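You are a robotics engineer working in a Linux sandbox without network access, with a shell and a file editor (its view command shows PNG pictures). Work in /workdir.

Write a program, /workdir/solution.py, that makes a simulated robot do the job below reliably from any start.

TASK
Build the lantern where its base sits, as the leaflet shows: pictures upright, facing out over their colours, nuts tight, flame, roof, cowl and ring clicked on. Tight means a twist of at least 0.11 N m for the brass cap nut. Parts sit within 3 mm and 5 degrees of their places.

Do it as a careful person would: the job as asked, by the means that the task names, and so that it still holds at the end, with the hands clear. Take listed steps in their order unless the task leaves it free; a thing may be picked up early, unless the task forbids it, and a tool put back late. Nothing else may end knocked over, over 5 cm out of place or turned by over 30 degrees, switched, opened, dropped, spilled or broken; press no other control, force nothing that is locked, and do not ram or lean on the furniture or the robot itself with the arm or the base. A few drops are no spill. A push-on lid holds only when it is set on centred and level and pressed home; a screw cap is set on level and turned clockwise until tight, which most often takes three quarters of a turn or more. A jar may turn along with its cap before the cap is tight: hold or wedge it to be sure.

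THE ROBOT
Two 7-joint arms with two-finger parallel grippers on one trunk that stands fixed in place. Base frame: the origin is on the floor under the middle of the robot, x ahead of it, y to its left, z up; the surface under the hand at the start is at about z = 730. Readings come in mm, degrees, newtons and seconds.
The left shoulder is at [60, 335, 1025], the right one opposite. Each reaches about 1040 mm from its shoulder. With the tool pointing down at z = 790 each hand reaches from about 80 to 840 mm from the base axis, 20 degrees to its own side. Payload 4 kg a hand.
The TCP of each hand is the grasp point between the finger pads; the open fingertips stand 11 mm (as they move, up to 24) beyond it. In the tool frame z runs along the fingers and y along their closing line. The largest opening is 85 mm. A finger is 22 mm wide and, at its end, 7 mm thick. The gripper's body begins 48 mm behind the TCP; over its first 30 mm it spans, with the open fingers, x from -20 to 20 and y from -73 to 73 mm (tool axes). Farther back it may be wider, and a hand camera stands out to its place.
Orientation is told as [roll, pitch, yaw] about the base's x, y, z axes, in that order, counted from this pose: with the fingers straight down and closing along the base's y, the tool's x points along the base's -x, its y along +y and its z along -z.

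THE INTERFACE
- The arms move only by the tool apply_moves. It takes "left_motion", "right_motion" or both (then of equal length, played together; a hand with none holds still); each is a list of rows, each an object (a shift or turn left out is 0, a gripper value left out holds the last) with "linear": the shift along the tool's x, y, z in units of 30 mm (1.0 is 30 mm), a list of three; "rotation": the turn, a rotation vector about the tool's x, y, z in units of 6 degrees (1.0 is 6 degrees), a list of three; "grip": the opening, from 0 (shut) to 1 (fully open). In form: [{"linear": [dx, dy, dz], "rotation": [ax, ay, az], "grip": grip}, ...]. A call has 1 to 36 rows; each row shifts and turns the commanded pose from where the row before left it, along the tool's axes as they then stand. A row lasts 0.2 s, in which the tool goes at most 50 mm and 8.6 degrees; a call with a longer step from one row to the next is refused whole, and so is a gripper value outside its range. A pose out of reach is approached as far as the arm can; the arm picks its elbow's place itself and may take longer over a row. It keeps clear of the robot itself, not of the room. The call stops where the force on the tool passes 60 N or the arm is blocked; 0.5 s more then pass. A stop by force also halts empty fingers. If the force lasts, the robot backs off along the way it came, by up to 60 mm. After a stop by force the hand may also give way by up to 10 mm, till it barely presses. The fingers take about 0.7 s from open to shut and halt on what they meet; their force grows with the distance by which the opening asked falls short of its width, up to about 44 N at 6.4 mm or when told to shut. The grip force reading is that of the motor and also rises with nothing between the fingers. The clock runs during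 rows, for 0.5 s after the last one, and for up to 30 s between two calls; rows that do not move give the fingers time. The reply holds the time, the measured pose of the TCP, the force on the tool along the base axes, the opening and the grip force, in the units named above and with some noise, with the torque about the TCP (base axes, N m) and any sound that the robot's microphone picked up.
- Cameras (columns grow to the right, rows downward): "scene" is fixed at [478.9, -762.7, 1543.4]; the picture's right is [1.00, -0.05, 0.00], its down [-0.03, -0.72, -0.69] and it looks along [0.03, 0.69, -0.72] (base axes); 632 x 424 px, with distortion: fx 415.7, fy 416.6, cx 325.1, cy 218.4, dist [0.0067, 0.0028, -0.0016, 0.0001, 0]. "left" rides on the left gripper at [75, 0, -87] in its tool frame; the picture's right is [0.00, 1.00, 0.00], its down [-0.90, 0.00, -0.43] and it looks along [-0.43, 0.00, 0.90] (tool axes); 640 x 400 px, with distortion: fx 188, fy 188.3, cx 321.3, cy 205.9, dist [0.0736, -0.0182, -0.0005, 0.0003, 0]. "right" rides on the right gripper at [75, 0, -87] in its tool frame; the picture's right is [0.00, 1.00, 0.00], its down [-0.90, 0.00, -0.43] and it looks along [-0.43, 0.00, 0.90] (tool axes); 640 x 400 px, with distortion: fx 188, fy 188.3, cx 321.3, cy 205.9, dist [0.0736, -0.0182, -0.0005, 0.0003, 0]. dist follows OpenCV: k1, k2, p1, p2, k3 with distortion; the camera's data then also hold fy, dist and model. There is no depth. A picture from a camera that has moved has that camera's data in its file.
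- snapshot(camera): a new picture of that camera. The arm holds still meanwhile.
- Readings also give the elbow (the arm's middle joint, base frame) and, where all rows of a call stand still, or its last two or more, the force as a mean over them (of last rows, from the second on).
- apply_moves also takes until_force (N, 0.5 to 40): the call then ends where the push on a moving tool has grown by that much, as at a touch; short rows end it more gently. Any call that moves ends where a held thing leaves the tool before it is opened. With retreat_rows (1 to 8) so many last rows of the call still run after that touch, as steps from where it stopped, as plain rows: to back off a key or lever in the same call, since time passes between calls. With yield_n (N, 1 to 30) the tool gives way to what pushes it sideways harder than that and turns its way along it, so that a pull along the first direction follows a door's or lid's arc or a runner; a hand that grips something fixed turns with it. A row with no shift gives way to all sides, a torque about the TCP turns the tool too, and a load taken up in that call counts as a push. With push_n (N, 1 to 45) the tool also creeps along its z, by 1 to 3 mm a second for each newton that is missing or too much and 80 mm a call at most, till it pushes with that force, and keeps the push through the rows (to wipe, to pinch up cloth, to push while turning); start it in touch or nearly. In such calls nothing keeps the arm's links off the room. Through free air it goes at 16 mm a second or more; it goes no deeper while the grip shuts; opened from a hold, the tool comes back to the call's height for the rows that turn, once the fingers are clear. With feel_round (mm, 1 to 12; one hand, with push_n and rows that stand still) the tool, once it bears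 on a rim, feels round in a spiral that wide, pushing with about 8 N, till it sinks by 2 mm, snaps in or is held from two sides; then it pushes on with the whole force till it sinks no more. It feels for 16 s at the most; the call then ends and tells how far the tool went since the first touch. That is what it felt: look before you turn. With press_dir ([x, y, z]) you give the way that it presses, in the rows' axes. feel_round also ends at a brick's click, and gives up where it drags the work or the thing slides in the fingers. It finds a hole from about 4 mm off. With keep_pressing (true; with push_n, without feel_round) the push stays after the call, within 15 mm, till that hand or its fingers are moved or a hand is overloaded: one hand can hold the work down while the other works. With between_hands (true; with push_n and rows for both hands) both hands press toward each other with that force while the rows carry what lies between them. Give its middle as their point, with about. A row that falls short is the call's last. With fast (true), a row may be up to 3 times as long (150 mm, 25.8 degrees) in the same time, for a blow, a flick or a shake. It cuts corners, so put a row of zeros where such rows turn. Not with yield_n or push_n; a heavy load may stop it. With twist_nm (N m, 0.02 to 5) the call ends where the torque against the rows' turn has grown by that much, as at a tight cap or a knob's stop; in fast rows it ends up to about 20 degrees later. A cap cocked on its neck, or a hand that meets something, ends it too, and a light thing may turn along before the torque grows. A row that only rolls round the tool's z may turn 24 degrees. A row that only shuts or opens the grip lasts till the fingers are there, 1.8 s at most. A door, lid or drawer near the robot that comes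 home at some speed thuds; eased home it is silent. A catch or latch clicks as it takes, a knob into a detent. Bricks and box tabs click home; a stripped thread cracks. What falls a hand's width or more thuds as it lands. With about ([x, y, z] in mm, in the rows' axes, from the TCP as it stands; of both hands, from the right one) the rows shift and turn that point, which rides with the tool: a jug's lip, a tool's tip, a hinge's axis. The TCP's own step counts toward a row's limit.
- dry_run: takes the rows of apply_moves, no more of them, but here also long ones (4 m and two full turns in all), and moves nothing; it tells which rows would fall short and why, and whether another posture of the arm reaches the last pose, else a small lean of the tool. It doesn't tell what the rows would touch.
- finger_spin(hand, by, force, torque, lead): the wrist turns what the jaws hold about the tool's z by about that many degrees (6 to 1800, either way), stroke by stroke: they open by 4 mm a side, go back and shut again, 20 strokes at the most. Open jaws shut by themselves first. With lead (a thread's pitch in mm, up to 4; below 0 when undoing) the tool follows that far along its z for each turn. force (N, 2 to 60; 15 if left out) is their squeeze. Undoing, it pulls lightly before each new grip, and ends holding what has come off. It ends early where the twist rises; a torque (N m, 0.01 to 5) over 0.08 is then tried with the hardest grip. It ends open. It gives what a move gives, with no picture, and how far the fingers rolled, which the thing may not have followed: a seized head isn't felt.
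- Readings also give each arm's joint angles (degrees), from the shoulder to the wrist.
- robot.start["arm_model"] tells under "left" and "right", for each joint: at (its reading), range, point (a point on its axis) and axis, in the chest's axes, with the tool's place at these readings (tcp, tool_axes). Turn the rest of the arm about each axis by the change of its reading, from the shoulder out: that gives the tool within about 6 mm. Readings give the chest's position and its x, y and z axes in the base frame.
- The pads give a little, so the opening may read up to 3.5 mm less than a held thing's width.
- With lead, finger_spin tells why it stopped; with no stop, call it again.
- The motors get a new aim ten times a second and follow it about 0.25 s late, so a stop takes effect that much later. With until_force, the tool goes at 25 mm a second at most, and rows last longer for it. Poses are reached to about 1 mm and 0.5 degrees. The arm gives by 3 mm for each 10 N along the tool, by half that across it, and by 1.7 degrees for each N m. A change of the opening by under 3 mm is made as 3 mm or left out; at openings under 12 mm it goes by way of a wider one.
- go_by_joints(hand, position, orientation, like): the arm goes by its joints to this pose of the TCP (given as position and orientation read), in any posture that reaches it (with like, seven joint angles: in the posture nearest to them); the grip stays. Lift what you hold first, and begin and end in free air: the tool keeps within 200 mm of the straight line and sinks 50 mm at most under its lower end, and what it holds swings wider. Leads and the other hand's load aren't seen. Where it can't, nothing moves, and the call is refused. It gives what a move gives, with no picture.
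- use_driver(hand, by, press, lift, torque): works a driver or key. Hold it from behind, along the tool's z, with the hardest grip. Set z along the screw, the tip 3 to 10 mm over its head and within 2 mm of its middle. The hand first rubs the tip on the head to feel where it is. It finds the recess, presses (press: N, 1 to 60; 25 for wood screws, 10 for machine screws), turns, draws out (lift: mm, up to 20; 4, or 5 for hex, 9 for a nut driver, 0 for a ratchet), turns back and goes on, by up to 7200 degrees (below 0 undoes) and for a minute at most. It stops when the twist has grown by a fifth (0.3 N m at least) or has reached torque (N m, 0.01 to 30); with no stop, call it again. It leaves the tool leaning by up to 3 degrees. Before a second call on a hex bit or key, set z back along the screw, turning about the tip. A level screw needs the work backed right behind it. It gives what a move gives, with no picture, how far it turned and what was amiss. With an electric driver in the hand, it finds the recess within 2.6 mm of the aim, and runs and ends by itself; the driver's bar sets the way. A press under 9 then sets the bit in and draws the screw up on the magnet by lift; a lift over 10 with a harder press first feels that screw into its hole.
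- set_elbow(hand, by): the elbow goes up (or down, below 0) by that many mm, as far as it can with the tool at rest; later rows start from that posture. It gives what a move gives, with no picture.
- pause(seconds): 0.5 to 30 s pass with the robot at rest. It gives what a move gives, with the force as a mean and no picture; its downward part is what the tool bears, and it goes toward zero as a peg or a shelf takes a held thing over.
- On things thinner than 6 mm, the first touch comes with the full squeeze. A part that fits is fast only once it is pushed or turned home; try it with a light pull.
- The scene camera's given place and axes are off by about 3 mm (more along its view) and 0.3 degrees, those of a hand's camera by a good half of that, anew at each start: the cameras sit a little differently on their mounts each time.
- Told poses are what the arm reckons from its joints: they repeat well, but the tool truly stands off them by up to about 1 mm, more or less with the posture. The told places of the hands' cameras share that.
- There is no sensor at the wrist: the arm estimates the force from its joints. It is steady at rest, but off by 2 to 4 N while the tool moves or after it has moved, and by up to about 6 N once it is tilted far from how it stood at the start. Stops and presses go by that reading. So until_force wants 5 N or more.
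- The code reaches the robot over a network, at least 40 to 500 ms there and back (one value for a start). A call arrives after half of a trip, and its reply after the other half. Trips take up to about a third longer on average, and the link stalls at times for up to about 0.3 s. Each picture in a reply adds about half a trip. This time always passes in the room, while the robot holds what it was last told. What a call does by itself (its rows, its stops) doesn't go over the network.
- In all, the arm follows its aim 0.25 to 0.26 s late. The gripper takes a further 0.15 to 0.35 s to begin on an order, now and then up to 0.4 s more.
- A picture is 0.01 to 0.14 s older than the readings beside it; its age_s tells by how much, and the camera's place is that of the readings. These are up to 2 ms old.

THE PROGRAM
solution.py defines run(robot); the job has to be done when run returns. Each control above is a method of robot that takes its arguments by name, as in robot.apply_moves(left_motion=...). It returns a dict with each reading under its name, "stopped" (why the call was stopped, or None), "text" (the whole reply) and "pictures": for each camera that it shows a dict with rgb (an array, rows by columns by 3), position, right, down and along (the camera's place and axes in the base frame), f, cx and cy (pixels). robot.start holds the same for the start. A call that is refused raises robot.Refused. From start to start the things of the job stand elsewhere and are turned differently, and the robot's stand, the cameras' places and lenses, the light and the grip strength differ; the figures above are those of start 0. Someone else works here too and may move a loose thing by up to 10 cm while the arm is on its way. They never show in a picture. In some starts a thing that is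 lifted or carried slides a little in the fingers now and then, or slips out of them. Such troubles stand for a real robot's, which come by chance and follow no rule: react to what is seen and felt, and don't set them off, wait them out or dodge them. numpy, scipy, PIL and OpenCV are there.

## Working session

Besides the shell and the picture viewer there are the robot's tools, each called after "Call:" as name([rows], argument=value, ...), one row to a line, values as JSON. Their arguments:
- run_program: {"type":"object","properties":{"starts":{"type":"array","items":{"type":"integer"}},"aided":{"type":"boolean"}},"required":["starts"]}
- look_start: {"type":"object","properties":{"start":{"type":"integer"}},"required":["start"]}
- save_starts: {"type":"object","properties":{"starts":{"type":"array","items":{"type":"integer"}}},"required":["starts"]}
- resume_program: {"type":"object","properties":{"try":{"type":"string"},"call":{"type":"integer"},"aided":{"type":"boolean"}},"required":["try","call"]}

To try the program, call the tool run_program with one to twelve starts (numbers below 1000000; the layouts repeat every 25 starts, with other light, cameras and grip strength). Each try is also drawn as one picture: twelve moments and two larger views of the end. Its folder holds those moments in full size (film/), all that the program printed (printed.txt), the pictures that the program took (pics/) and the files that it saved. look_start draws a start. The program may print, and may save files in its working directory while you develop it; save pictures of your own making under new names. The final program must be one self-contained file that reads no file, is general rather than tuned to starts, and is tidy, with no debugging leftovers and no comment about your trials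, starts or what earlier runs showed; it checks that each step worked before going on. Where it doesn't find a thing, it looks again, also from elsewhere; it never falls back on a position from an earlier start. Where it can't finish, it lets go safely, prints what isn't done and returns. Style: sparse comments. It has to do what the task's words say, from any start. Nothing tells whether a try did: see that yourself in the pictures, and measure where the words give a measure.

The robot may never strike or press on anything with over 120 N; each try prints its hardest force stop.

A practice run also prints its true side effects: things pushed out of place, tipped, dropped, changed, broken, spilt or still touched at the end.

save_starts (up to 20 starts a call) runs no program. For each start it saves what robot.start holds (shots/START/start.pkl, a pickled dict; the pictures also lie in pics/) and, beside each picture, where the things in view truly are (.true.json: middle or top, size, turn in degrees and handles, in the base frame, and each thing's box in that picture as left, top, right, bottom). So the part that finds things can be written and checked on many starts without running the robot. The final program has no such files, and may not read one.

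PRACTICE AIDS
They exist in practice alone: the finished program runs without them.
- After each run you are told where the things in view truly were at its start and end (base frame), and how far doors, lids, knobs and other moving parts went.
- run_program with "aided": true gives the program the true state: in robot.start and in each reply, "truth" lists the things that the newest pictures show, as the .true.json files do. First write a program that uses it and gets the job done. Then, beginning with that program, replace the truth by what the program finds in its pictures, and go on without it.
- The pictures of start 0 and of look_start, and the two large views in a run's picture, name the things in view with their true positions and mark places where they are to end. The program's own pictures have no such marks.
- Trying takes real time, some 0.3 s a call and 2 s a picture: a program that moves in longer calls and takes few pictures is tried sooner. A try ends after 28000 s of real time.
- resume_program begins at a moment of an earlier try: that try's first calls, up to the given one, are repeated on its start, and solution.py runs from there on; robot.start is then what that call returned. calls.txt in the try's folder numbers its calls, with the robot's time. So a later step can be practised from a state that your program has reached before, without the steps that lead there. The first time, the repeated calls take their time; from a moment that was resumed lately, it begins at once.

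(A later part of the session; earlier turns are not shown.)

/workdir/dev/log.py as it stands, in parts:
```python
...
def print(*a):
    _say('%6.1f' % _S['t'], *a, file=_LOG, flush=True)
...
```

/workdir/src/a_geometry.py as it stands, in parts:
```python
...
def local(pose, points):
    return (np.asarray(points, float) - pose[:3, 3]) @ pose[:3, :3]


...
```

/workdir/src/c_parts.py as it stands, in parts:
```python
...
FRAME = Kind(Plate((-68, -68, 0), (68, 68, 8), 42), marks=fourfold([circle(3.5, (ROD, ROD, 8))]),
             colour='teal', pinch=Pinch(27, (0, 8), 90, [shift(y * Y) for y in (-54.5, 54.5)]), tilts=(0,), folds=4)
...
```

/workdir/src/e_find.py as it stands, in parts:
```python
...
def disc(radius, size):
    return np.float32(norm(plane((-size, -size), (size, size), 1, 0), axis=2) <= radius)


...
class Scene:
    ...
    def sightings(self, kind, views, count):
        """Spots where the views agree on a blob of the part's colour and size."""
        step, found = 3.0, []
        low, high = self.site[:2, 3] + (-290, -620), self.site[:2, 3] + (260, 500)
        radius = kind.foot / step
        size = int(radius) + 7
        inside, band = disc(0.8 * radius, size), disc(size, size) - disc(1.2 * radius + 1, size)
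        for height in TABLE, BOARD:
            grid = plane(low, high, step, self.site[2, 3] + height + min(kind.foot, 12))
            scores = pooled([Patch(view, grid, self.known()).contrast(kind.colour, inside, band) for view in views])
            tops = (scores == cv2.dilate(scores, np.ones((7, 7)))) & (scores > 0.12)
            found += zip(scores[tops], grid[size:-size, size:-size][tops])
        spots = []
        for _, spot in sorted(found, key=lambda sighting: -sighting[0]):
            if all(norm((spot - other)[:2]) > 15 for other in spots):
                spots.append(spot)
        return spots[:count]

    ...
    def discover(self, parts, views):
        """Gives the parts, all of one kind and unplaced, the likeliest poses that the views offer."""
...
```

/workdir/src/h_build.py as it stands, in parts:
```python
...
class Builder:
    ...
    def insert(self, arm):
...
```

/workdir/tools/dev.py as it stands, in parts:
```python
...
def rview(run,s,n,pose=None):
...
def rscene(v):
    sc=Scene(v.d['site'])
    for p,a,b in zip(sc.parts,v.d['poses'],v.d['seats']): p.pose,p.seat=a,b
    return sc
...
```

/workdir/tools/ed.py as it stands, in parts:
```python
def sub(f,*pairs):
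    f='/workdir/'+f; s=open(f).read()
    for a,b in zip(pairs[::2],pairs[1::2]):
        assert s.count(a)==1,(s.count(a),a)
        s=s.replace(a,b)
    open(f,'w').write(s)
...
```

```bash
cd /workdir && cat src/h_*.py
```

```text
# ---------------------------------------------------------------- building

TABLE_HEIGHT = 730.0
# Places of the left hand over the base, with yaw and lean; the right hand mirrors them.
CALIBRATION_TOUR = [((-10, 70, 180), 90, 10), ((-85, 10, 180), 180, 0), ((-20, 0, 180), 180, 25), ((-20, -40, 180), 270, -25)]
SURVEY_TOURS = {'left': [((-190, 110, 180), 90, 0), ((-200, 260, 180), 90, 10), ((-100, 400, 180), 120, 15),
                         ((60, 240, 190), 180, 30), ((80, 60, 190), 180, 35)],
                'right': [((80, -130, 180), 180, 35), ((30, -450, 160), 180, 20), ((-130, -450, 160), 180, 10),
                          ((-190, -300, 160), 270, 0), ((-190, -130, 170), 270, 0)]}
SEARCH_ORDER = (FRAME, ROOF, POST, CUP, COWL, BATTERY, FLAME, BODY, RING, NUT)
SEARCH_OFFSETS = [(0, 0, 0), (50, 60, -10), (-30, -70, 0)]
RETRY_OFFSETS = [(0, 0), (0, 0), (0, 0.7), (0, -0.7), (1, 0), (-1, 0), (0, 1.4), (0, -1.4)]


class Builder:
    def __init__(self, robot):
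        self.robot = robot
        self.arms = [Arm(robot, 'left'), Arm(robot, 'right')]
        self.scene = None

    def other(self, arm):
        return self.arms[arm is self.arms[0]]

    def space(self, arm, extra=()):
        return Space(self.scene, [*self.scene.known(arm.part), self.other(arm).hand, *extra])

    def move(self, arm, goal, gap=None):
        space = self.space(arm)
        path = space.route(arm, goal, gap or arm.gap)
        if not arm.manages(path):
            for roll in 0, -50, 50:
                if arm.manages(way_up := space.route(arm, arm.aloft(arm.aim @ turn(roll * Z)), arm.gap)):
                    break
            arm.follow(way_up)
            arm.unfold(arm.aloft(goal))
            path = space.route(arm, goal, gap or arm.gap)
        arm.follow(path, gap)

    def take_station(self, arm, poses, space):
        """Moves the open hand to the first of the poses that it has a plain way to; tells whether there was one."""
        for pose in itertools.islice(poses, 15):
            with contextlib.suppress(NoWay):
                path = space.route(arm, pose, FULL_GAP)
                if arm.strain(np.array(path)).max() < 2.5 + arm.strain(path[0]) and arm.manages(path):
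                    arm.follow(path, FULL_GAP)
                    return True
        return False

    def park(self, arm):
        if apart(arm.aim, arm.rest)[0] > 20:
            self.move(arm, arm.rest)
        if arm.tangled:
            arm.unfold(arm.rest)

    def call_up(self, arm):
        self.park(self.other(arm))
        if arm.tangled:
            self.park(arm)

    def look_from(self, arm, pose):
        self.move(arm, arm.eased(pose), FULL_GAP)
        return arm.look()

    # ------------------------------------------------------------ looking

    def find_site(self):
        for ahead, aside in (420, -120), (340, 40), (520, -60):
            for arm in self.arms:
                arm.unfold(tool_pose(arm.shoulder + (ahead, aside * arm.sign, -10), 180, 15))
            views = [arm.look() for arm in self.arms]
            site = find_base(views, TABLE_HEIGHT - TABLE)
            if site is not None:
                return site
        raise Mishap('the base is not in sight')

    def calibrate(self, arm):
        self.call_up(arm)
        for rise in 0, 15, 30:
            middle = self.scene.site[:3, 3] + rise * Z
            views = [self.look_from(arm, tool_pose(middle + np.multiply(place, (1, arm.sign, 1)), yaw * arm.sign, lean))
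                     for place, yaw, lean in CALIBRATION_TOUR]
            guesses = [self.scene.site, find_base(views[1:3], self.scene.site[2, 3])]
            arm.mount, site, support = max((calibrate(views, guess) for guess in guesses if guess is not None),
                                           key=lambda result: result[2])
            if support > 0.55:
                board = carry(site, plane(BOARD_LOW, BOARD_HIGH, 10, BOARD))
                arm.grey = np.median(np.vstack([sample(v.tint, v.project(board))[v.shows(board)] for v in views]), 0)
                return site, views
        raise Mishap(f'the {arm.side} camera does not make out the base')

    def tour(self, arm, offset=0, extra=()):
        self.call_up(arm)
        views = []
        for place, yaw, lean in [*SURVEY_TOURS[arm.side], *extra]:
            pose = tool_pose(carry(self.scene.site, place) + offset, yaw, lean)
            while self.space(arm).room(hand_shape(FULL_GAP), arm.eased(pose)) < ROOMY:
                pose = shift(-10, 0, 15) @ pose
            views.append(self.look_from(arm, pose))
        return views

    def survey(self):
        """Finds the base, calibrates both cameras on it and finds the parts."""
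        self.scene, views, sites = Scene(self.find_site()), [], []
        for arm in self.arms:
            site, seen = self.calibrate(arm)
            sites.append(site)
            views += seen + self.tour(arm)
        site = shift(np.mean(sites, 0)[:3, 3]) @ turn(bearing(np.mean(sites, 0)[:3, 0]) * Z)
        for arm, own in zip(self.arms, sites):
            arm.bias = site[:3, 3] - own[:3, 3]
            arm.aim = arm.pose
        self.scene = Scene(site)
        for offset in SEARCH_OFFSETS[::-1]:
            if self.scene.sort_panels(views):
                break
            views += self.tour(self.arms[0], offset)
        else:
            raise Mishap('the pictures on the panels cannot be made out')
        self.discover(views)

    def discover(self, views):
        for kind in SEARCH_ORDER:
            missing = [part for part in self.scene.parts if part.shape is kind and part.pose is None]
            if missing:
                self.scene.discover(missing, views)

    def search(self, part):
        for offset in SEARCH_OFFSETS:
            views = []
            for arm in self.arms:
                views += self.tour(arm, offset, [((x, 50 * arm.sign, 210), 180, lean) for x, lean in [(-190, 10), (20, 30)]])
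            self.discover(views)
            if part.pose is not None:
                return
        raise Lost(f'the {part.name} is nowhere in sight')

    def inspect(self, part, wary=False):
        """Pictures of a part from different sides: close ones, or wary ones from outside all that it may stand in."""
        radius, views = part.shape.radius, []
        targets = circle(60 if wary else 0.6 * radius, part.centre, 99)[0]
        zone = Thing(Shape(cylinder(170, TABLE, min(2 * radius, 125))), shift(*part.centre[:2], self.scene.site[2, 3]))
        through = [part, zone] if wary else [part]
        for arm in sorted(self.arms, key=lambda arm: norm(arm.shoulder - part.centre)):
            for slant in (45, 45, 10)[len(views):]:
                self.call_up(arm)
                space = self.space(arm, through[1:])
                lines = [part.centre - view.eye for view in views]
                poses = space.viewpoints(
                    arm, targets, through, (170 if wary else 100) + radius, slant, lines + edgewise(part),
                    lambda pose: np.inf if any(angle(part.centre - carry(pose, CAMERA_AT), line) < 15 for line in lines) else 0)
                if not self.take_station(arm, poses, space):
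                    break
                views.append(arm.look())
        if not views:
            raise Mishap(f'no camera gets near the {part.name}')
        return views

    def track_down(self, part):
        """Looks for a part round where it was last known to be, and then everywhere."""
        if part.pose is not None:
            views = self.inspect(part, wary=True)
            score, part.pose = self.scene.recognise(part, views, part.spot)
            if score < 0.6:
                part.pose = None
                self.scene.discover([part], views)
        if part.pose is None:
            self.search(part)

    def locate(self, part):
        """Makes sure of a loose part's pose, searching for it if it is not where it was."""
        for _ in range(3):
            if part.astray or part.pose is None:
                self.track_down(part)
            views, spot = self.inspect(part), part.spot
            score, pose = self.scene.recognise(part, views, spot)
            if score < 0.62 and len(part.shape.tilts) > 1:
                spot = carry(pose, part.shape.coloured.centre) if score > 0.35 else spot
                score, pose = self.scene.recognise(part, views, spot, thorough=True)
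            part.astray = score < 0.42
            if not part.astray:
                flipped = part.shape is PANEL and pose[:3, 1] @ part.pose[:3, 1] < 0
                part.pose = max(pose @ QUARTERS[2 * flipped] @ part.shape.flips, key=lambda pose: pose[2, 2])
                part.inspected = True
                return
        raise Mishap(f'the {part.name} cannot be made out')

    def sight(self, arm, helper):
        """Measures the held part and its mates in the same pictures; returns its seat as the mates truly stand."""
        arm.come_to_rest()
        part, views = arm.part, [hand.look() for hand in (arm, helper) if hand]
        things = self.scene.known(None, part.seat[:3, 3], 200) + [Thing(finger_shape(round(arm.gap)), arm.pose)]
        for view in views:
            self.scene.anchor(view, part.mates, things)
        for mate in part.mates:
            mate.pose = fit(mate.shape, mate.seat, views, (0.8, 0.8, 0.4, 0.5, 0.5, 2.5), 2.5,
                            others=[thing for thing in things if thing is not mate])[0]
        tool, others = shift(views[0].offset) @ arm.pose, [thing for thing in things if thing is not part]
        pads = shift(carry(tool, (fingertip(arm.gap) - 10) * Z)) @ turn((bearing(tool[:3, 1]) - 90) * Z)
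        arm.hold = inverse(tool) @ fit_held(part.shape, tool @ arm.hold, views, others, pads)
        part.pose = arm.pose @ arm.hold
        return shift(-views[0].offset) @ true_seat(part)

    # ------------------------------------------------------------ handling

    def plan(self, part, things=None):
        """A transfer of the part straight to its seat, or None."""
        if part.pose[2, 2] < 0.8:
            return None
        space = Space(self.scene, things or self.scene.known(part))
        goals = [part.seat @ repeat for repeat in part.shape.repeats]
        return plan_transfer(self.arms, part, goals, space, part.sunk, part.entry)

    def pick(self, part, transfer):
        arm, kind = transfer.arm, part.shape
        part.tried.append(part.pose @ transfer.grip)
        self.call_up(arm)
        ready = arm.eased(withdrawn(part.pose @ transfer.grip, 45))
        self.move(arm, ready, transfer.opening)
        view, others, part.certain = arm.look(), self.scene.known(part, part.centre, 150), False
        if len(visible_edges(view, kind, part.pose, others)[0]) > 30:
            pose, support = fit(kind, part.pose, [view], (2, 2, 0.2, 0.5, 0.5, 3), 3.5, others=others)
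            if support < 0.2:
                raise Mishap(f'the {part.name} has moved')
            part.pose = pose
        part.origin, tool = part.pose, part.pose @ transfer.grip
        arm.follow([withdrawn(tool, 28)], step=10)
        if not self.take_hold(arm, tool, transfer.width):
            arm.set_gap(transfer.opening)
            arm.follow([ready], step=15)
            raise Mishap(f'the fingers missed the {part.name}')
        missed = local(arm.pose, tool[:3, 3]) * (1, 0, 1)
        arm.part, arm.hold = part, shift(missed) @ inverse(transfer.grip)
        self.lift(arm)

    def take_hold(self, arm, tool, width):
        """Feels down to the tool pose and shuts the fingers; tells whether they hold something of this width."""
        arm.width = width
        if arm.approach(tool):
            arm.set_gap(0)
        return abs(arm.gap - width) < min(3.2, width / 2)

    def lift(self, arm):
        """Draws the held part straight up, clear of its stand or its seat."""
        part, tool = arm.part, arm.aim
        across, up = np.split(local(part.seat, part.pose[:3, 3]), [2])
        height = max(part.entry + 5 - up[0], 5) if norm(across) < 10 else 25
        if norm(across) < 10 and not arm.feel(raised(tool, height), 5, 12):
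            raise Mishap(f'the {part.name} is stuck')
        arm.follow([withdrawn(tool, height), arm.eased(withdrawn(tool, height + 20))], step=12)

    def release(self, arm):
        arm.part = None
        arm.set_gap(arm.width + 10)
        arm.follow([arm.eased(withdrawn(arm.aim, height)) for height in (20, 45)], step=12)

    def put_down(self, arm, goal):
        tool = goal @ inverse(arm.hold)
        self.move(arm, arm.eased(raised(tool, 42)))
        if arm.feel(raised(tool, 4), 5):
            arm.feel(raised(tool, -0.5), 1)
        arm.follow([arm.pose])
        self.release(arm)

    def post_helper(self, arm):
        """Brings the free hand's camera to where it sees the held part and its mates from the side."""
        helper, part = self.other(arm), arm.part
        wide, _, high = part.shape.corners.max(0)
        targets = carry(part.pose, [(x * wide, 0, z) for x in (-0.8, 0, 0.8) for z in (-20, 0, high / 3, high / 1.5)])
        lowered = Thing(arm.hand.shape, part.seat @ inverse(arm.hold))
        space = Space(self.scene, self.scene.known() + [arm.hand, lowered])
        bones = cKDTree(np.vstack([arm.bones(arm.pose), arm.bones(lowered.pose)]))

        def crowding(pose):
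            berth = bones.query(helper.bones(pose))[0].min()
            return np.inf if berth < 160 else max(220 - berth, 0) / 40

        poses = space.viewpoints(helper, targets, [part, lowered], 110 + 0.6 * part.shape.radius, 65,
                                 [part.centre - carry(arm.pose, CAMERA_AT)] + edgewise(part), crowding)
        return helper if self.take_station(helper, poses, space) else None

    def lower(self, arm, seat):
        """Slides the held part down to its seat; returns how far above that it stops."""
        legs = [(arm.part.entry - 17, 1.2), (10, 5)] if arm.part.guided else []
        for height, step in legs + [(-14, 1.3)]:
            descent = (arm.aim @ arm.hold)[2, 3] - seat[2, 3] - height
            if descent > 0.5 and not arm.feel(raised(arm.aim, -descent), step):
                break
        return arm.part.pose[2, 3] - seat[2, 3]

    def insert(self, arm):
        part = arm.part

        def over(seat, height):
            return raised(seat, part.entry + height) @ inverse(arm.hold)

        self.move(arm, arm.eased(over(true_seat(part), 30)))
        helper = self.post_helper(arm)
        for offset in RETRY_OFFSETS:
            seat = self.sight(arm, helper)
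            aimed = over(seat @ shift(*offset, 0), 2.5)
            if not arm.approach(aimed, arm.hold[:3, 3]):
                arm.follow([raised(arm.pose, 10)] * 2)
                arm.approach(raised(aimed, arm.pose[2, 3] - aimed[2, 3] - 7), arm.hold[:3, 3])
            proud = self.lower(arm, seat)
            if proud > 3 and part.shape is not PANEL:
                arm.feel_round()
                proud = self.lower(arm, seat)
            if 3 < proud < 25:
                proud = self.lower(arm, self.sight(arm, helper))
            if proud < (25 if part.guided else 3.5):
                self.release(arm)
                views = [hand.look() for hand in (arm, helper) if hand] if proud < 3.5 else self.inspect(part)
                self.confirm(part, part.seat, views)
                part.placed = True
                return
            arm.feel(raised(arm.pose, max(part.entry + 7 - proud, 7)), 5, 12)
        raise Mishap(f'the {part.name} does not go home')

    def confirm(self, part, seat, views):
        """Checks in pictures that a part that was let go sits in its seat."""
        guesses = [(raised(seat, proud), (1.5, 1.5, 2, 1.5, 1.5, 3), proud / 500) for proud in range(0, 1 + 24 * part.guided, 4)]
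        part.pose, support = best_fit(part.shape, guesses, views, self.scene.known(part, part.centre, 200))
        if support < 0.3 or norm(carry(seat, part.shape.centre) - part.centre) > 5:
            raise Mishap(f'the {part.name} is not seen in its seat')
        part.pose = seat

    def grip_seated(self, part, width, height):
        """Grips a seated part with the fingertips at this height on it, as upright as an arm can; returns that arm."""
        options = []
        for arm, lean in itertools.product(self.arms, range(-20, 21)):
            tools = part.pose @ part.shape.repeats @ backed(tool_pose((height + abs(lean) / 5) * Z, 0, lean), fingertip(width))
            costs = abs(lean) + effort(arm, tools, 3) + np.abs(arm.posture(tools)[2]) / 200
            options.append((costs.min(), arm, tools[costs.argmin()]))
        _, arm, tool = min(options, key=lambda option: option[0])
        self.call_up(arm)
        self.move(arm, arm.eased(raised(tool, 45)), width + 12)
        arm.follow([arm.eased(raised(tool, 25))], step=10)
        if not self.take_hold(arm, tool, width):
            self.release(arm)
            part.placed = False
            raise Mishap(f'the {part.name} is not in its seat')
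        return arm

    def press(self, part):
        if not any('snap' in arm.sounds for arm in self.arms):
            arm = self.grip_seated(part, part.knob[0], part.knob[1] + 1.5)
            arm.bear_down()
            self.release(arm)
            if 'snap' not in arm.sounds:
                part.placed = False
                raise Mishap(f'the {part.name} did not click')
        for arm in self.arms:
            arm.sounds = ''

    def tighten(self, nut):
        arm = self.grip_seated(nut, NUT.pinch.width, 3)
        for _ in range(7):
            arm.call('finger_spin', hand=arm.side, by=1500, force=20, torque=0.16, lead=PITCH / 2)
            slipped_at = re.findall(r'at about ([\d.]+) N m', arm.reply['text'])
            tight = 'rose to the torque' in arm.reply['text'] or any(float(twist) >= 0.13 for twist in slipped_at)
            if tight or arm.gap < arm.width:
                break
        self.release(arm)
        nut.pose = raised(nut.seat, -THREAD)
        if not tight:
            raise Mishap('a cap nut is not tight yet')
        self.confirm(nut, nut.pose, [arm.look()])

    def recover(self):
        """Puts back what a hand still holds and brings both hands clear."""
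        for arm in sorted(self.arms, key=lambda arm: arm.part is not None):
            if arm.part:
                self.lift(arm)
                self.put_down(arm, arm.part.origin)
            try:
                self.park(arm)
            except Mishap:
                arm.feel(arm.eased(raised(backed(arm.aim, 30), 30)), 5, 15)
                self.park(arm)

    def fallen(self, part):
        """Where to look first for a part that has slipped out."""
        for pose in part.origin, part.seat:
            if norm((part.centre - carry(pose, part.shape.centre))[:2]) < 15:
                return pose
        back = 40 * unit((part.origin - part.pose)[:3, 3] * (1, 1, 0))
        return self.scene.laid(part.shape, shift(-part.pose[:3, 3]) @ part.pose, part.centre + back)

    def set_aside(self, part):
        space, options = Space(self.scene, self.scene.known(part)), []
        for part.pose in part.pose @ part.shape.flips:
            if transfer := plan_detour(self.arms, part, space):
                options.append((transfer, part.pose))
        if not options:
            raise Mishap(f'the {part.name} cannot be reached')
        transfer, part.pose = min(options, key=lambda option: option[0].cost)
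        self.pick(part, transfer)
        self.put_down(transfer.arm, transfer.goal)

    def clear_ahead(self, part):
        """Moves a part out while it can be had, if the lantern would hem it in by the time it is due."""
        def cost(things):
            transfer = self.plan(part, things) or plan_detour(self.arms, part, Space(self.scene, things))
            return transfer.cost if transfer else np.inf

        if part.pose is None or norm(local(self.scene.site, part.centre) - 50 * X) > 200:
            return
        if not part.inspected:
            self.locate(part)
        index = self.scene.parts.index(part)
        built = [Thing(earlier.shape, earlier.seat) for earlier in self.scene.parts[:index]]
        left = [later for later in self.scene.parts[index + 1:] if later.pose is not None]
        if cost(self.scene.jig + built + left) > max(cost(self.scene.known(part)) + 0.2, 3):
            self.locate(part)
            if plan_detour(self.arms, part, Space(self.scene, self.scene.known(part))):
                self.set_aside(part)

    def install(self, part):
        while not part.placed:
            if not part.certain:
                self.locate(part)
            if not part.knob and any(np.less(apart(part.pose, part.seat @ r), (2, 8)).all() for r in part.shape.repeats):
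                part.placed = True
            elif transfer := self.plan(part):
                part.seat = transfer.goal
                self.pick(part, transfer)
                self.insert(transfer.arm)
            elif part.detours < 6:
                part.detours += 1
                self.set_aside(part)
            else:
                raise Lost(f'the {part.name} offers no grip')
        if part.shape is NUT:
            self.tighten(part)
        if part.knob:
            self.press(part)
        part.done = True

    def persist(self, step, part, tries=12):
        for attempt in range(tries):
            try:
                if attempt:
                    self.recover()
                return step(part)
            except Mishap as mishap:
                print(f'Trouble: {mishap}.')
                if isinstance(mishap, Slipped):
                    part.pose, part.astray = self.fallen(part), True
                    part.tried.clear()
        raise Lost(f'the {part.name} could not be fitted')

    def build(self):
        self.survey()
        parts = self.scene.parts
        for previous, part in zip(parts[-1:] + parts, parts):
            if part.shape in (CUP, POST, PANEL) and previous.shape is not part.shape:
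                for late in parts:
                    if late.shape in (NUT, COWL, RING):
                        self.persist(self.clear_ahead, late)
            self.persist(self.install, part)

    def stand_back(self):
        for _ in range(3 if self.scene else 0):
            try:
                return self.recover()
            except Mishap as mishap:
                print(f'Trouble: {mishap}.')


def edgewise(part):
    """Sight lines along which a standing panel shows little of itself."""
    return [part.pose[:3, 0]] * 4 if part.shape is PANEL and part.pose[2, 2] > 0.9 else []


def true_seat(part):
    """The part's seat, moved as its mates stand off theirs where it meets them."""
    if not part.mates:
        return part.seat
    mouth = raised(part.seat, part.entry)
    nominal = np.array([np.clip(local(mouth, mate.seat[:3, 3]), -46, 46) * X for mate in part.mates])
    actual = np.array([carry(inverse(mouth) @ mate.pose @ inverse(mate.seat) @ mouth, point)
                       for mate, point in zip(part.mates, nominal)])
    skew = np.degrees(actual[:, 1] @ nominal[:, 0] / (nominal[:, 0] @ nominal[:, 0] + 1))
    return part.seat @ shift(*actual.mean(0)[:2], 0) @ turn(skew * Z)


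def run(robot):
    builder = Builder(robot)
    try:
        builder.build()
    except (Mishap, Lost) as trouble:
        print(f'Stopped: {trouble}.')
    builder.stand_back()
    left = [part.name for part in builder.scene.parts if not part.done] if builder.scene else ['everything']
    print('Not done: ' + ', '.join(left) + '.' if left else 'The lantern is built.')
```

```bash
cd /workdir && cat dev/log.py && cat exp/drop.py exp/x17.py && cat tools/fallen.py tools/ed.py
```

```text
# ================================================================ development logging (not in the final program)
import os, pickle, time, traceback, sys
np.set_printoptions(precision=1, suppress=True, linewidth=200)
_T0 = time.time(); _LOG = open('log.txt', 'w'); _say = print
_START = int(os.getcwd().split('start')[-1]) if 'start' in os.getcwd() else -1
_S = {'b': None, 'n': 0, 't': 0, 'stack': [], 'truth': []}
def print(*a):
    _say('%6.1f' % _S['t'], *a, file=_LOG, flush=True)
_KN = {id(v): k for k, v in list(globals().items()) if isinstance(v, Kind)}
def _pz(pose): return '%s t%.1f@%.0f' % (pose[:3, 3], angle(pose[:3, 2], Z), bearing(pose[:3, 2]))
def _truth(part):
    tt = [t for t in _S['truth'] or [] if part.name in t['name'] and 'centre' in t]
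    if not tt or part.pose is None: return ''
    t = min(tt, key=lambda t: norm(t['centre'] - part.centre))
    return 'TRUE-est %s tilt %s/%.1f yaw %s' % (t['centre'] - part.centre, t.get('tilt'), angle(part.pose[:3, 2], Z), t.get('yaw'))
_call = Arm.call
class _Stop(BaseException): pass
LIMIT, REAL = 3900, 7000
def _logged_call(self, control, **k):
    before = self.reply
    if _S['t'] > LIMIT or time.time() - _T0 > REAL: raise _Stop()
    try:
        return _call(self, control, **k)
    finally:
        r, h = self.reply, self.side
        if r is not before:
            old, _S['t'], _S['truth'] = _S['truth'] or [], r['time'], r.get('truth')
            held = [a.part.name for a in _S['b'].arms if a.part]
            for a, b in zip(old, _S['truth'] or []):
                if a['name'] == b['name'] and not any(n in a['name'] for n in held) and norm(np.subtract(a['centre'], b['centre'])) > 4: print('MOVED', a['name'], a['centre'], b['centre'], b.get('tilt'), '/'.join(_S['stack']))
            ex = [l for l in r['text'].split('\n') if l and not l.startswith(('time', 'left_', 'right_', 'chest', 'left joints', 'right joints'))]
            rows = k.get(h + '_motion', [])
            o = {a: b for a, b in k.items() if a not in (h + '_motion', 'press_dir', 'position', 'orientation', 'like', 'hand')}
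            print('   ', h[0], '/'.join(_S['stack'][-1:]), len(rows) or control, o or '', self.pose[:3, 3], np.array(r[h + '_orientation']), 'F', np.array(r[h + '_contact_force']),
                  'M', r[h + '_moment'], 'g', r[h + '_finger_gap'], r[h + '_grasp_force'], 'q', np.round(r[h + '_joint angles']).astype(int), *ex)
Arm.call = _logged_call
def _look(self):
    r = self.robot.snapshot(camera=self.side); p = dict(r['pictures'][self.side]); v = View(p, self)
    _S['truth'] = r.get('truth'); _S['n'] += 1; v.n = _S['n']; sc = _S['b'].scene
    p['rgb'] = cv2.imencode('.png', p['rgb'], [cv2.IMWRITE_PNG_COMPRESSION, 1])[1]
    os.makedirs('v', exist_ok=True)
    pickle.dump(dict(picture=p, side=self.side, pose=self.pose, gap=self.gap, bias=self.bias, mount=self.mount, grey=self.grey, truth=r.get('truth'), tag=list(_S['stack']),
                     site=sc and sc.site, poses=sc and [q.pose for q in sc.parts], seats=sc and [q.seat for q in sc.parts], time=_S['t'],
                     arms=[(a.pose, a.gap, a.part and sc.parts.index(a.part), a.hold) for a in _S['b'].arms]), open('v/%d.pkl' % v.n, 'wb'))
    print('    look', v.n, self.side[0], '/'.join(_S['stack']))
    return v
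Arm.look = _look
_fit = fit
def fit(shape, pose, views, *a, **k):
    out = _fit(shape, pose, views, *a, **k)
    if _S['stack'] and _S['stack'][-1] not in ('recognise', 'held', 'best'):
        print('  fit', _KN.get(id(shape)), [v.n for v in views], 'sup %.2f' % out[1], 'd', out[0][:3, 3] - pose[:3, 3], 'rot', rotation_vector(out[0] @ inverse(pose)), '->', _pz(out[0]), 'off', *[v.offset for v in views if v.offset.any()])
        pickle.dump((_KN.get(id(shape)), [(v.n, v.pose) for v in views], pose, out, list(_S['stack'])), open('fits.pkl', 'ab'))
    return out
_held = fit_held
def fit_held(shape, pose, views, *a):
    _S['stack'].append('held'); t0 = time.process_time()
    try: out = _held(shape, pose, views, *a)
    finally: _S['stack'].pop()
    sup = _fit(shape, out, views, [0.01] * 6, 1, others=a[0])[1]
    print('  held', _KN.get(id(shape)), [v.n for v in views], 'sup %.2f' % sup, 'd', out[:3, 3] - pose[:3, 3], 'rot', rotation_vector(out @ inverse(pose)), 'off', *[v.offset for v in views], 'cpu %.0f' % (time.process_time() - t0))
    pickle.dump((_KN.get(id(shape)), [(v.n, v.pose) for v in views], pose, (out, sup), list(_S['stack'])), open('fits.pkl', 'ab'))
    return out
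_best = best_fit
def best_fit(kind, guesses, views, *a):
    if _S['stack'][-1] == 'held': return _best(kind, guesses, views, *a)
    _S['stack'].append('best')
    try: out = _best(kind, guesses, views, *a)
    finally: _S['stack'].pop()
    pose = guesses[0][0]
    print('  fit', _KN.get(id(kind)), [v.n for v in views], 'sup %.2f' % out[1], 'd', out[0][:3, 3] - pose[:3, 3], 'rot', rotation_vector(out[0] @ inverse(pose)))
    pickle.dump((_KN.get(id(kind)), [(v.n, v.pose) for v in views], pose, out, list(_S['stack'])), open('fits.pkl', 'ab'))
    return out
def _wrap(cls, name, after=None):
    if not hasattr(cls, name): return
    f = getattr(cls, name)
    def g(self, *a, **k):
        _S['stack'].append(name); t0 = time.process_time()
        try:
            out = f(self, *a, **k)
        finally:
            _S['stack'].pop()
        if after: after(self, out, time.process_time() - t0, *a, **k)
        return out
    setattr(cls, name, g)
def _rec(self, out, dt, part, views, spot, *a, **k):
    print('  recognise', part.name, [v.n for v in views], spot, k or '', 'score %.2f' % out[0], carry(out[1], part.shape.centre), 'tilt %.0f' % angle(out[1][:3, 2], Z), 'cpu %.0f' % dt)
    pickle.dump((_KN.get(id(part.shape)), [(v.n, v.pose) for v in views], spot, out[::-1], _S['stack'] + ['recognise']), open('fits.pkl', 'ab'))
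def _surv(self, out, dt):
    print('SITE', _pz(self.scene.site), 'yaw %.2f' % bearing(self.scene.site[:3, 0]), [(a.bias, a.mount[:3, 3]) for a in self.arms], 'cpu %.0f' % dt)
    pickle.dump([p.pose for p in self.scene.parts], open('found.pkl', 'wb'))
    for p in self.scene.parts: print('FOUND', p.name, None if p.pose is None else '%s %.0f' % (p.centre, angle(p.pose[:3, 2], Z)))
def _pick(self, out, dt, part, t):
    print('PICKED', part.name, t.arm.side, 'cost %.1f' % t.cost, 'open', t.opening, 'lean %.0f->%.0f' % (angle((part.origin @ t.grip)[:3, 2], -Z), angle((t.goal @ t.grip)[:3, 2], -Z)), _truth(part))
def _sight(self, out, dt, arm, *a, **k):
    print('SIGHT', arm.part.name, 'part', _pz(arm.part.pose), 'seat', _pz(out), 'yaw %.1f/%.1f' % (bearing(arm.part.pose[:3, 0]), bearing(out[:3, 0])), _truth(arm.part))
_wrap(Scene, 'recognise', _rec); _wrap(Builder, 'survey', _surv); _wrap(Builder, 'pick', _pick); _wrap(Builder, 'sight', _sight)
_wrap(Builder, 'locate', lambda s, o, dt, part, *a: print('LOCATED', part.name, part.centre, 'cpu %.0f' % dt, _truth(part)))
_wrap(Builder, 'lower', lambda s, o, dt, arm, *a: print('LOWERED', arm.part.name, 'proud %.1f' % o, _truth(arm.part)))
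_wrap(Builder, 'install', lambda s, o, dt, part: print('DONE', part.name, 'real %d' % (time.time() - _T0), _truth(part)))
_wrap(Arm, 'bear_down'); _wrap(Arm, 'unfold', lambda s, o, dt, *a: print('UNFOLDED', s.side, '/'.join(_S['stack'])))
def _manages(self, poses):
    t0 = time.time(); rows = rows_through([self.aim] + poses[:-1:1 + len(poses) // 35] + poses[-1:])
    text = self.robot.dry_run(**{self.side + '_motion': rows})['text']; _S['dry'] = _S.get('dry', 0) + time.time() - t0
    if 'fall short' in text: print('SHORT', self.side, '/'.join(_S['stack']), len(rows), text[-170:], 'real %d' % _S['dry'])
    return 'fall short' not in text
Arm.manages = _manages
for _n in 'calibrate tour search track_down inspect release put_down post_helper insert tighten recover set_aside park move lift confirm press grip_seated'.split(): _wrap(Builder, _n)
_persist = Builder.persist
TRIES = 6
def _go_on(self, step, part, **k):
    try:
        return _persist(self, step, part, TRIES)
    except Exception as e:
        print('GAVE UP', part.name, e if isinstance(e, (Mishap, Lost)) else traceback.format_exc()); _say('GAVE UP', part.name)
        _S['fails'] = _S.get('fails', 0) + 1
        if _S['fails'] > GO_ON: raise _Stop()
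        try: self.recover()
        except Mishap as m:
            print('recover failed', m)
            for a in self.arms:
                a.part = None; a.aim = a.pose; a.set_gap(a.gap + 12); a.follow([a.eased(raised(a.aim, max(0, 1000 - a.aim[2, 3])))])
GO_ON = 1
Builder.persist = _go_on
_init = Builder.__init__
def _new(self, robot):
    _S['b'] = self; _init(self, robot)
Builder.__init__ = _new
_run = run
def run(robot):
    try: _run(robot)
    except _Stop: _say('GUARD')
    except Exception as e:
        print(traceback.format_exc()); _say('CRASH', repr(e)[:100])

_DROP = {'row': None}
_send = Arm.send
def _dropping(self, rows, **k):
    if _DROP['row'] is not None and self.part and _S['stack'][-2:] == ['insert', 'move']:
        n, _DROP['row'] = min(_DROP['row'], len(rows) - 1), None
        rows = [dict(r) for r in rows[:n + 3]]; rows[n]['grip'] = (self.gap + 7) / 85
        part, self.part = self.part, None
        _send(self, rows); self.aim = self.pose; part.pose = self.pose @ self.hold
        _send(self, [{'grip': 0}]); print('DROPPED', part.name, 'row', n, self.pose[:3, 3], _truth(part))
        raise Slipped(f'the {part.name} slipped out')
    return _send(self, rows, **k)
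Arm.send = _dropping

def _exp(self):
    global LIMIT, TRIES, GO_ON
    LIMIT, TRIES, GO_ON = 1100, 2, 9
    rs = np.random.RandomState(_START)
    self.survey(); P = self.scene.parts
    for p in P[4:8]:
        if _START % 2: _DROP['row'] = rs.randint(0, 9); TRIES = 3
        self.persist(self.install, p)
    if _START % 2: return
    for p in P[8:12]:
        _DROP['row'] = rs.randint(0, 9)
        try: self.install(p)
        except Slipped:
            p.pose = self.fallen(p); self.recover()
            vs = self.inspect(p, wary=True)
            tr = [t for v in vs for t in pickle.load(open('v/%d.pkl' % v.n, 'rb'))['truth'] or [] if t['name'] == p.name]
            print('PANEL', p.name, [v.n for v in vs], tr[:1])
            p.pose = None
    self.recover()
Builder.build = _exp
"""Cases of fallen parts: groups of inspect views with the truth of the part sought."""
import sys,re,time; sys.path.insert(0,'/workdir/tools')
from dev import *
def groups(run,s):
    out=[]; cur=[]; name=None
    for l in open(f'/workdir/runs/{run:03d}_start{s}/log.txt'):
        if m:=re.search(r'DROPPED (.*) row',l): name=m[1]; cur=[]; first=True
        if name and (m:=re.search(r' look (\d+) . .*inspect',l)): cur.append(int(m[1]))
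        if cur and ('recognise' in l or 'PANEL ' in l): out.append((run,s,name,cur)); cur=[]; name=None
    return out
def load(run,s,name,ns):
    V=[rview(run,s,n) for n in ns]; sc=rscene(V[0])
    part=next(p for p in sc.parts if p.name==name and (p.pose is None or apart(p.pose,p.seat)[0]>6 or p.shape not in (POST,NUT)))
    T=[t for v in V for t in v.truth or [] if name in t['name'] and all(q is part or q.pose is None or q.name!=name or norm(q.centre-t['centre'])>8 for q in sc.parts)]
    return V,sc,part,T[0] if T else None
if __name__=='__main__':
    L=[]
    for s in map(int,sys.argv[2:]):
        for g in groups(int(sys.argv[1]),s):
            V,sc,part,t=load(*g)
            print(s,g[2],g[3],t and (np.round(local(sc.site,t['centre'])),t['tilt']),'guess off',t and int(norm((part.centre-t['centre'])[:2])))
def sub(f,*pairs):
    f='/workdir/'+f; s=open(f).read()
    for a,b in zip(pairs[::2],pairs[1::2]):
        assert s.count(a)==1,(s.count(a),a)
        s=s.replace(a,b)
    open(f,'w').write(s)
def between(f,a,b,new):
    "replace from the start of a up to the start of b (None: end of file)"
    f='/workdir/'+f; s=open(f).read(); assert s.count(a)==1,(s.count(a),a)
    i=s.index(a); j=len(s) if b is None else s.index(b,i+1)
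    open(f,'w').write(s[:i]+new+s[j:])
```

```bash
cd /workdir && cat tools/dev.py tools/smoke.py tools/ev.sh tools/w.sh; ls tools | tr '\n' ' '
```

```text
import sys,glob; sys.path.insert(0,'/workdir/tools')
from cam import pk,tile,show,crop,proj,start,ortho,onz,tri
import pickle,os
try: os.remove('/tmp/m.png')
except OSError: pass
for f in sorted(glob.glob('/workdir/src/*.py')): exec(compile(open(f).read(),f,'exec'))
np.set_printoptions(precision=2,suppress=True,linewidth=150)
from cal0 import adj
CAL=pickle.load(open('/workdir/tools/cal_start0.pkl','rb'))
def pic0(run,n):
    p=pk(run,n)
    if 'pictures' in p: side,p=list(p['pictures'].items())[0]; p['side']=side
    return adj(p,CAL[p['side']])
def dots(p,P,centre,half,size=450,col=(255,0,0)):
    im,M=crop(p,centre,half,size); im=im.copy()
    if len(P):
        for u,v in proj(p,P)@M[:,:2].T+M[:,2]:
            if abs(u)<5000 and abs(v)<5000: cv2.circle(im,(int(u*16),int(v*16)),14,col,-1,cv2.LINE_AA,4)
    return im[::-1,::-1].copy()
def vis(p,shape,pose):
    eye=local(pose,p['position']); P,T=shape.contour(eye); k=~shape.hides(eye,P,-0.15)
    return carry(pose,P[k]),T[k]@pose[:3,:3].T
def rpy(pos,o):
    T=shift(pos); T[:3,:3]=Rotation.from_euler('xyz',o,degrees=True).as_matrix(); return T@DOWN
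class FakeArm:
    def __init__(s): s.bias=np.zeros(3); s.mount=np.eye(4)
Y0={1:-100,23:-100,7:-50,8:-50,2:50,4:50,5:50,9:50,19:100,22:100}
SURV=[1,2,4,5,6,8,9,10,12,19,22,23]
def mkview(p,arms):
    if p['side']=='scene': v=View(p)
    else:
        a=arms[p['side']]; a.pose=shift(p['tool'][0]+a.bias); a.pose[:3,:3]=p['tool'][1]; a.gap=p['gap']; v=View(p,a)
    v.truth=p.get('truth'); return v
def survey(s):
    arms={'left':FakeArm(),'right':FakeArm()}; V={}
    for f in sorted(glob.glob(f'/workdir/runs/01[02]_start{s}/*.pkl')): V[f.split('/')[-1][:-4]]=mkview(pickle.load(open(f,'rb')),arms)
    return arms,V
def vdots(v,P,centre,half,size=300,col=(255,0,0),im=None):
    u=v.project(np.array(centre,float)); s=size/(2*half*v.scale(centre)); M=np.array([[s,0,size/2-s*u[0]],[0,s,size/2-s*u[1]]])
    im=cv2.warpAffine(np.clip(v.rgb if im is None else im,0,255).astype(np.uint8),M,(size,size),flags=cv2.INTER_CUBIC)
    if len(P):
        for a,b in v.project(P)@M[:,:2].T+M[:,2]:
            if abs(a)<5000 and abs(b)<5000: cv2.circle(im,(int(a*16),int(b*16)),13,col,-1,cv2.LINE_AA,4)
    return im[::-1,::-1].copy()
def vdraw(v,shape,pose,size=300,half=None,**k):
    return vdots(v,carry(pose,visible_edges(v,shape,pose,**k)[0]),carry(pose,shape.centre),half or shape.radius*1.5,size)
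def calibrated(s):
    arms,V=survey(s); site=shift(660,-25+Y0.get(s,0),759)
    for side,a in arms.items():
        a.mount,a.site,a.sup=calibrate([v for n,v in V.items() if n[:2]=='c'+side[0]],site@nudge(np.array([1.5,-1.5,0,0,0,1]))); a.bias=site[:3,3]-a.site[:3,3]
    return arms,V,site
def truths(V):
    out={}
    for v in V.values():
        for t in v.truth or []:
            if not any(k[0]==t['name'] and norm(np.subtract(k[1],t['centre']))<12 for k in out): out[t['name'],tuple(t['centre'])]=t
    return list(out.values())
NAMES={'cup':CUP,'body':BODY,'battery':BATTERY,'flame':FLAME,'cowl':COWL,'ring':RING,'nut':NUT,'roof':ROOF}
def mkscene(s):
    arms,V,site=calibrated(s); sc=Scene(site); hv=[v for v in V.values() if v.arm]
    P=carry(site,plane(BOARD_LOW,BOARD_HIGH,10,BOARD).reshape(-1,3))
    for a in arms.values(): a.grey=np.median(np.vstack([sample(v.tint,v.project(P))[v.shows(P)] for v in hv if v.arm is a]),0)
    sc.sort_panels(hv)
    return arms,V,hv,sc
KINDS={k:v for k,v in globals().items() if isinstance(v,Kind)}
def rview(run,s,n,pose=None):
    d=pickle.load(open(f'/workdir/runs/{run:03d}_start{s}/v/{n}.pkl','rb')); a=FakeArm()
    a.pose,a.gap,a.bias,a.mount,a.grey,a.side=d['pose'],d['gap'],d['bias'],d['mount'],d['grey'],d['side']
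    if 'survey' in d['tag']:
        fs=sorted(glob.glob(f'/workdir/runs/{run:03d}_start{s}/v/*.pkl'),key=lambda f:int(f.split('/')[-1][:-4]))
        e=next(e for e in (pickle.load(open(f,'rb')) for f in fs[n:]) if e['side']==a.side and 'survey' not in e['tag'])
        a.pose=shift(e['bias']-a.bias)@a.pose; a.bias,a.mount,a.grey=e['bias'],e['mount'],e['grey']; d['site']=e['site']
    p=dict(d['picture']); p['rgb']=cv2.imdecode(p['rgb'],1); v=View(p,a); v.d=d; v.n=n; v.truth=d['truth']
    if pose is not None: v.offset=pose[:3,3]-v.pose[:3,3]
    return v
def rscene(v):
    sc=Scene(v.d['site'])
    for p,a,b in zip(sc.parts,v.d['poses'],v.d['seats']): p.pose,p.seat=a,b
    return sc
def rfits(run,s):
    f=open(f'/workdir/runs/{run:03d}_start{s}/fits.pkl','rb'); out=[]
    try:
        while True: out.append(pickle.load(f))
    except EOFError: return out
def label(im,t):
    im=np.ascontiguousarray(im); cv2.putText(im,t,(3,13),0,0.45,(0,0,0),3); cv2.putText(im,t,(3,13),0,0.45,(255,255,0),1); return im
"""Runs the dev build (solution.py) on the fake robot; real perception code is executed once per kind, results ignored."""
import sys,os,time; sys.path.insert(0,'/workdir/tools')
import fake,pickle,numpy as np
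n=int(sys.argv[1]) if len(sys.argv)>1 else 8
os.makedirs(f'/tmp/smoke_start{n}',exist_ok=True); os.chdir(f'/tmp/smoke_start{n}')
G={'__name__':'sol'}; exec(compile(open('/workdir/solution.py').read(),'/workdir/solution.py','exec'),G)
poses=pickle.load(open(f'/workdir/tools/found{n}.pkl','rb')); site=fake.shift(660,-25+fake.Y0.get(n,0),759)
r=fake.Robot(n); B,S=G['Builder'],G['Scene']; seen={}
def once(f,result,k=2):
    def g(*a,**kw):
        seen[f]=seen.get(f,0)+1
        if seen[f]<=k: f(*a,**kw)
        return result(*a,**kw)
    return g
G['find_base']=once(G['find_base'],lambda *a:site); G['calibrate']=once(G['calibrate'],lambda *a:(np.eye(4),site,0.8))
fn='_fit' if '_fit' in G else 'fit'; G[fn]=once(G[fn],lambda s,p,*a,**k:(p,0.8),150)
def disc(self,parts,views):
    for p in parts: p.pose=poses[self.parts.index(p)]
def sp(self,views):
    for p,k in zip([p for p in self.parts if p.mark],(2,1,0,3)): p.pose=site@G['RACKS'][k]; p.certain=True
    return True
S.discover=once(S.discover,disc); S.sort_panels=once(S.sort_panels,sp); S.recognise=once(S.recognise,lambda s,p,*a,**k:(0.8,np.eye(4) if p.pose is None else p.pose),20)
S.anchor=once(S.anchor,lambda s,v,*a:setattr(v,'offset',np.zeros(3)),30)
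pick,init=B.take_hold,B.__init__
def p2(s,a,t,w): r.width=w; return pick(s,a,t,w)
def i2(s,robot): r.b=s; init(s,robot)
B.take_hold,B.__init__=p2,i2
G['run'](r); print('sim',int(r.t),'calls',r.n,'pics',r.pics)
if os.path.exists('log.txt'): os.system('grep -A12 -E "Traceback|Trouble|GAVE" log.txt | cut -c1-200 | head -40; grep -c DONE log.txt')
#!/bin/bash
# ev.sh RUN START [T0 T1]: events
awk -v a=${3:-0} -v b=${4:-99999} '$1+0>=a && $1+0<=b' /workdir/runs/0$1_start$2/log.txt | grep -E "${P:-PICKED|Trouble|GAVE|DONE|CLICK|LOWERED|Traceback|Stopped|Not done}" | sed -E 's/ +/ /g; s/\[ /[/g; s/ \]/]/g; s/ yaw [-0-9.]+$//; s/TRUE-est/T/; s/real [0-9]+//' | cut -c1-${C:-110}
#!/bin/bash
# w.sh RUN START T0 T1 [cols]: log window without joint angles
awk -v a=$3 -v b=$4 '$1+0>=a && $1+0<=b' /workdir/runs/0$1_start$2/log.txt | sed -E 's/ q \[[^]]*\]//; s/  +/ /g; s/\[ /[/g; s/ \]/]/g; s/stopped: the force on the tool changed/FORCE/; s/\{.until_force.: ([0-9]+)\}/uf\1/' | if [ -z "$M" ]; then sed -E 's/ M \[[^]]*\]//'; else cat; fi | grep -v " look " | cut -c1-${5:-190}
all.sh cal0.py cal1.py cal_start0.pkl cam.py chk.py conf.py conf2.py det.py dev.py ed.py ev.sh fake.py fallen.py flips.py found0.pkl found1.pkl found10.pkl found11.pkl found12.pkl found13.pkl found14.pkl found15.pkl found16.pkl found17.pkl found18.pkl found19.pkl found2.pkl found20.pkl found21.pkl found22.pkl found23.pkl found24.pkl found3.pkl found4.pkl found5.pkl found6.pkl found7.pkl found8.pkl found9.pkl held.py heldtest.py lg.sh marg.py meas.py mk.sh moved.py pl.py pv.py sights.py slides.py slips.py smoke.py sv.py tries.py truth.py w.sh why.py 
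```

```bash
cd /workdir && python - <<'E'
import sys; sys.path.insert(0,'tools')
from ed import *
sub('src/e_find.py',"""        inside, band = disc(0.8 * radius, size), disc(size, size) - disc(1.2 * radius + 1, size)
""","""        hole = disc(0.6 * radius, size) * (kind is FRAME)
        inside, band = disc(0.8 * radius, size) - hole, disc(size, size) - disc(1.2 * radius + 1, size) + hole
""")
E
grep -n -E "look .*track_down|recognise top" runs/021_start409/log.txt | head -20
cat > /tmp/t1.py <<'E'
import sys; sys.path.insert(0,'/workdir/tools')
from dev import *
import re,time
ns=[int(m) for m in re.findall(r'look (\d+) . .*track_down/inspect',open('/workdir/runs/021_start409/log.txt').read())]
print(ns)
for grp in (ns[-3:],list(range(3,21))):
    V=[rview(21,409,n) for n in grp]; sc=rscene(rview(21,409,ns[-1] if len(grp)==3 else 22))
    p=sc.parts[12]; old=p.pose; p.pose=None; t=time.time()
    print([np.round(s) for s in sc.sightings(FRAME,V,8)])
    sc.discover([p],V); print(None if p.pose is None else local(sc.site,p.centre),time.time()-t)
E
OMP_NUM_THREADS=1 python /tmp/t1.py
```

```text
219: 389.7     look 48 r install/locate/track_down/inspect
221: 396.5     look 49 r install/locate/track_down/inspect
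223: 399.4     look 50 r install/locate/track_down/inspect
712:1220.7   recognise top frame [120, 121, 122] [ 715.4 -259.6  754.8]  score 0.32 [ 719.7 -250.5  743.7] tilt 3 cpu 2
715:1235.1     look 123 l install/locate/track_down/inspect
717:1241.3     look 124 l install/locate/track_down/inspect
719:1245.0     look 125 l install/locate/track_down/inspect
720:1245.0   recognise top frame [123, 124, 125] [ 715.4 -259.6  754.8]  score 0.54 [ 716.2 -257.9  749.4] tilt 3 cpu 2
721:1245.0   recognise top frame [123, 124, 125] [ 765.9 -297.7  741.8]  score 0.18 [ 748.8 -269.9  742.9] tilt 0 cpu 3
722:1245.0   recognise top frame [123, 125, 124] [ 765.9 -270.7  750.8]  score 0.29 [ 756.1 -257.5  754.9] tilt 0 cpu 3
723:1245.0   recognise top frame [123, 125, 124] [ 768.9 -222.7  741.8]  score 0.17 [ 743.4 -239.1  754.8] tilt 0 cpu 3
724:1245.0   recognise top frame [124, 125, 123] [ 666.9 -294.7  741.8]  score 0.18 [ 688.3 -271.5  742.9] tilt 0 cpu 3
725:1245.0   recognise top frame [123, 125, 124] [ 765.9 -249.7  741.8]  score 0.29 [ 756.  -257.5  754.9] tilt 0 cpu 3
726:1245.0   recognise top frame [123, 124, 125] [ 666.9 -246.7  750.8]  score 0.31 [ 693.8 -254.1  755. ] tilt 0 cpu 3
727:1245.0   recognise top frame [123, 124, 125] [ 666.9 -267.7  750.8]  score 0.31 [ 693.2 -254.1  755.1] tilt 0 cpu 3
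728:1245.0   recognise top frame [123, 125, 124] [ 792.9 -261.7  741.8]  score 0.27 [ 764.2 -257.9  754.9] tilt 0 cpu 3
730:1275.4     look 126 l install/locate/track_down/search/tour
732:1278.5     look 127 l install/locate/track_down/search/tour
734:1281.8     look 128 l install/locate/track_down/search/tour
736:1286.0     look 129 l install/locate/track_down/search/tour
[48, 49, 50, 123, 124, 125, 143, 144, 145, 163, 164, 165, 169, 170, 171, 175, 176, 177, 181, 182, 183, 187, 188, 189, 221, 222, 223, 227, 228, 229, 261, 262, 263, 267, 268, 269, 273, 274, 275, 293, 294, 295, 299, 300, 301]
[array([ 718., -256.,  751.]), array([ 616., -274.,  751.]), array([ 616., -226.,  751.]), array([ 820., -241.,  751.]), array([ 817., -283.,  751.]), array([ 691., -154.,  751.]), array([ 748., -160.,  751.]), array([ 772., -151.,  751.])]
[  55.46 -280.66   -3.83] 3.23551607131958
[array([ 715., -262.,  751.]), array([ 739., -163.,  751.]), array([ 688., -160.,  751.]), array([ 616., -238.,  751.]), array([ 616., -280.,  751.]), array([ 817., -271.,  751.]), array([ 817., -250.,  751.]), array([ 694., -361.,  751.])]
[  54.23 -284.87   -3.87] 4.1841466426849365
```

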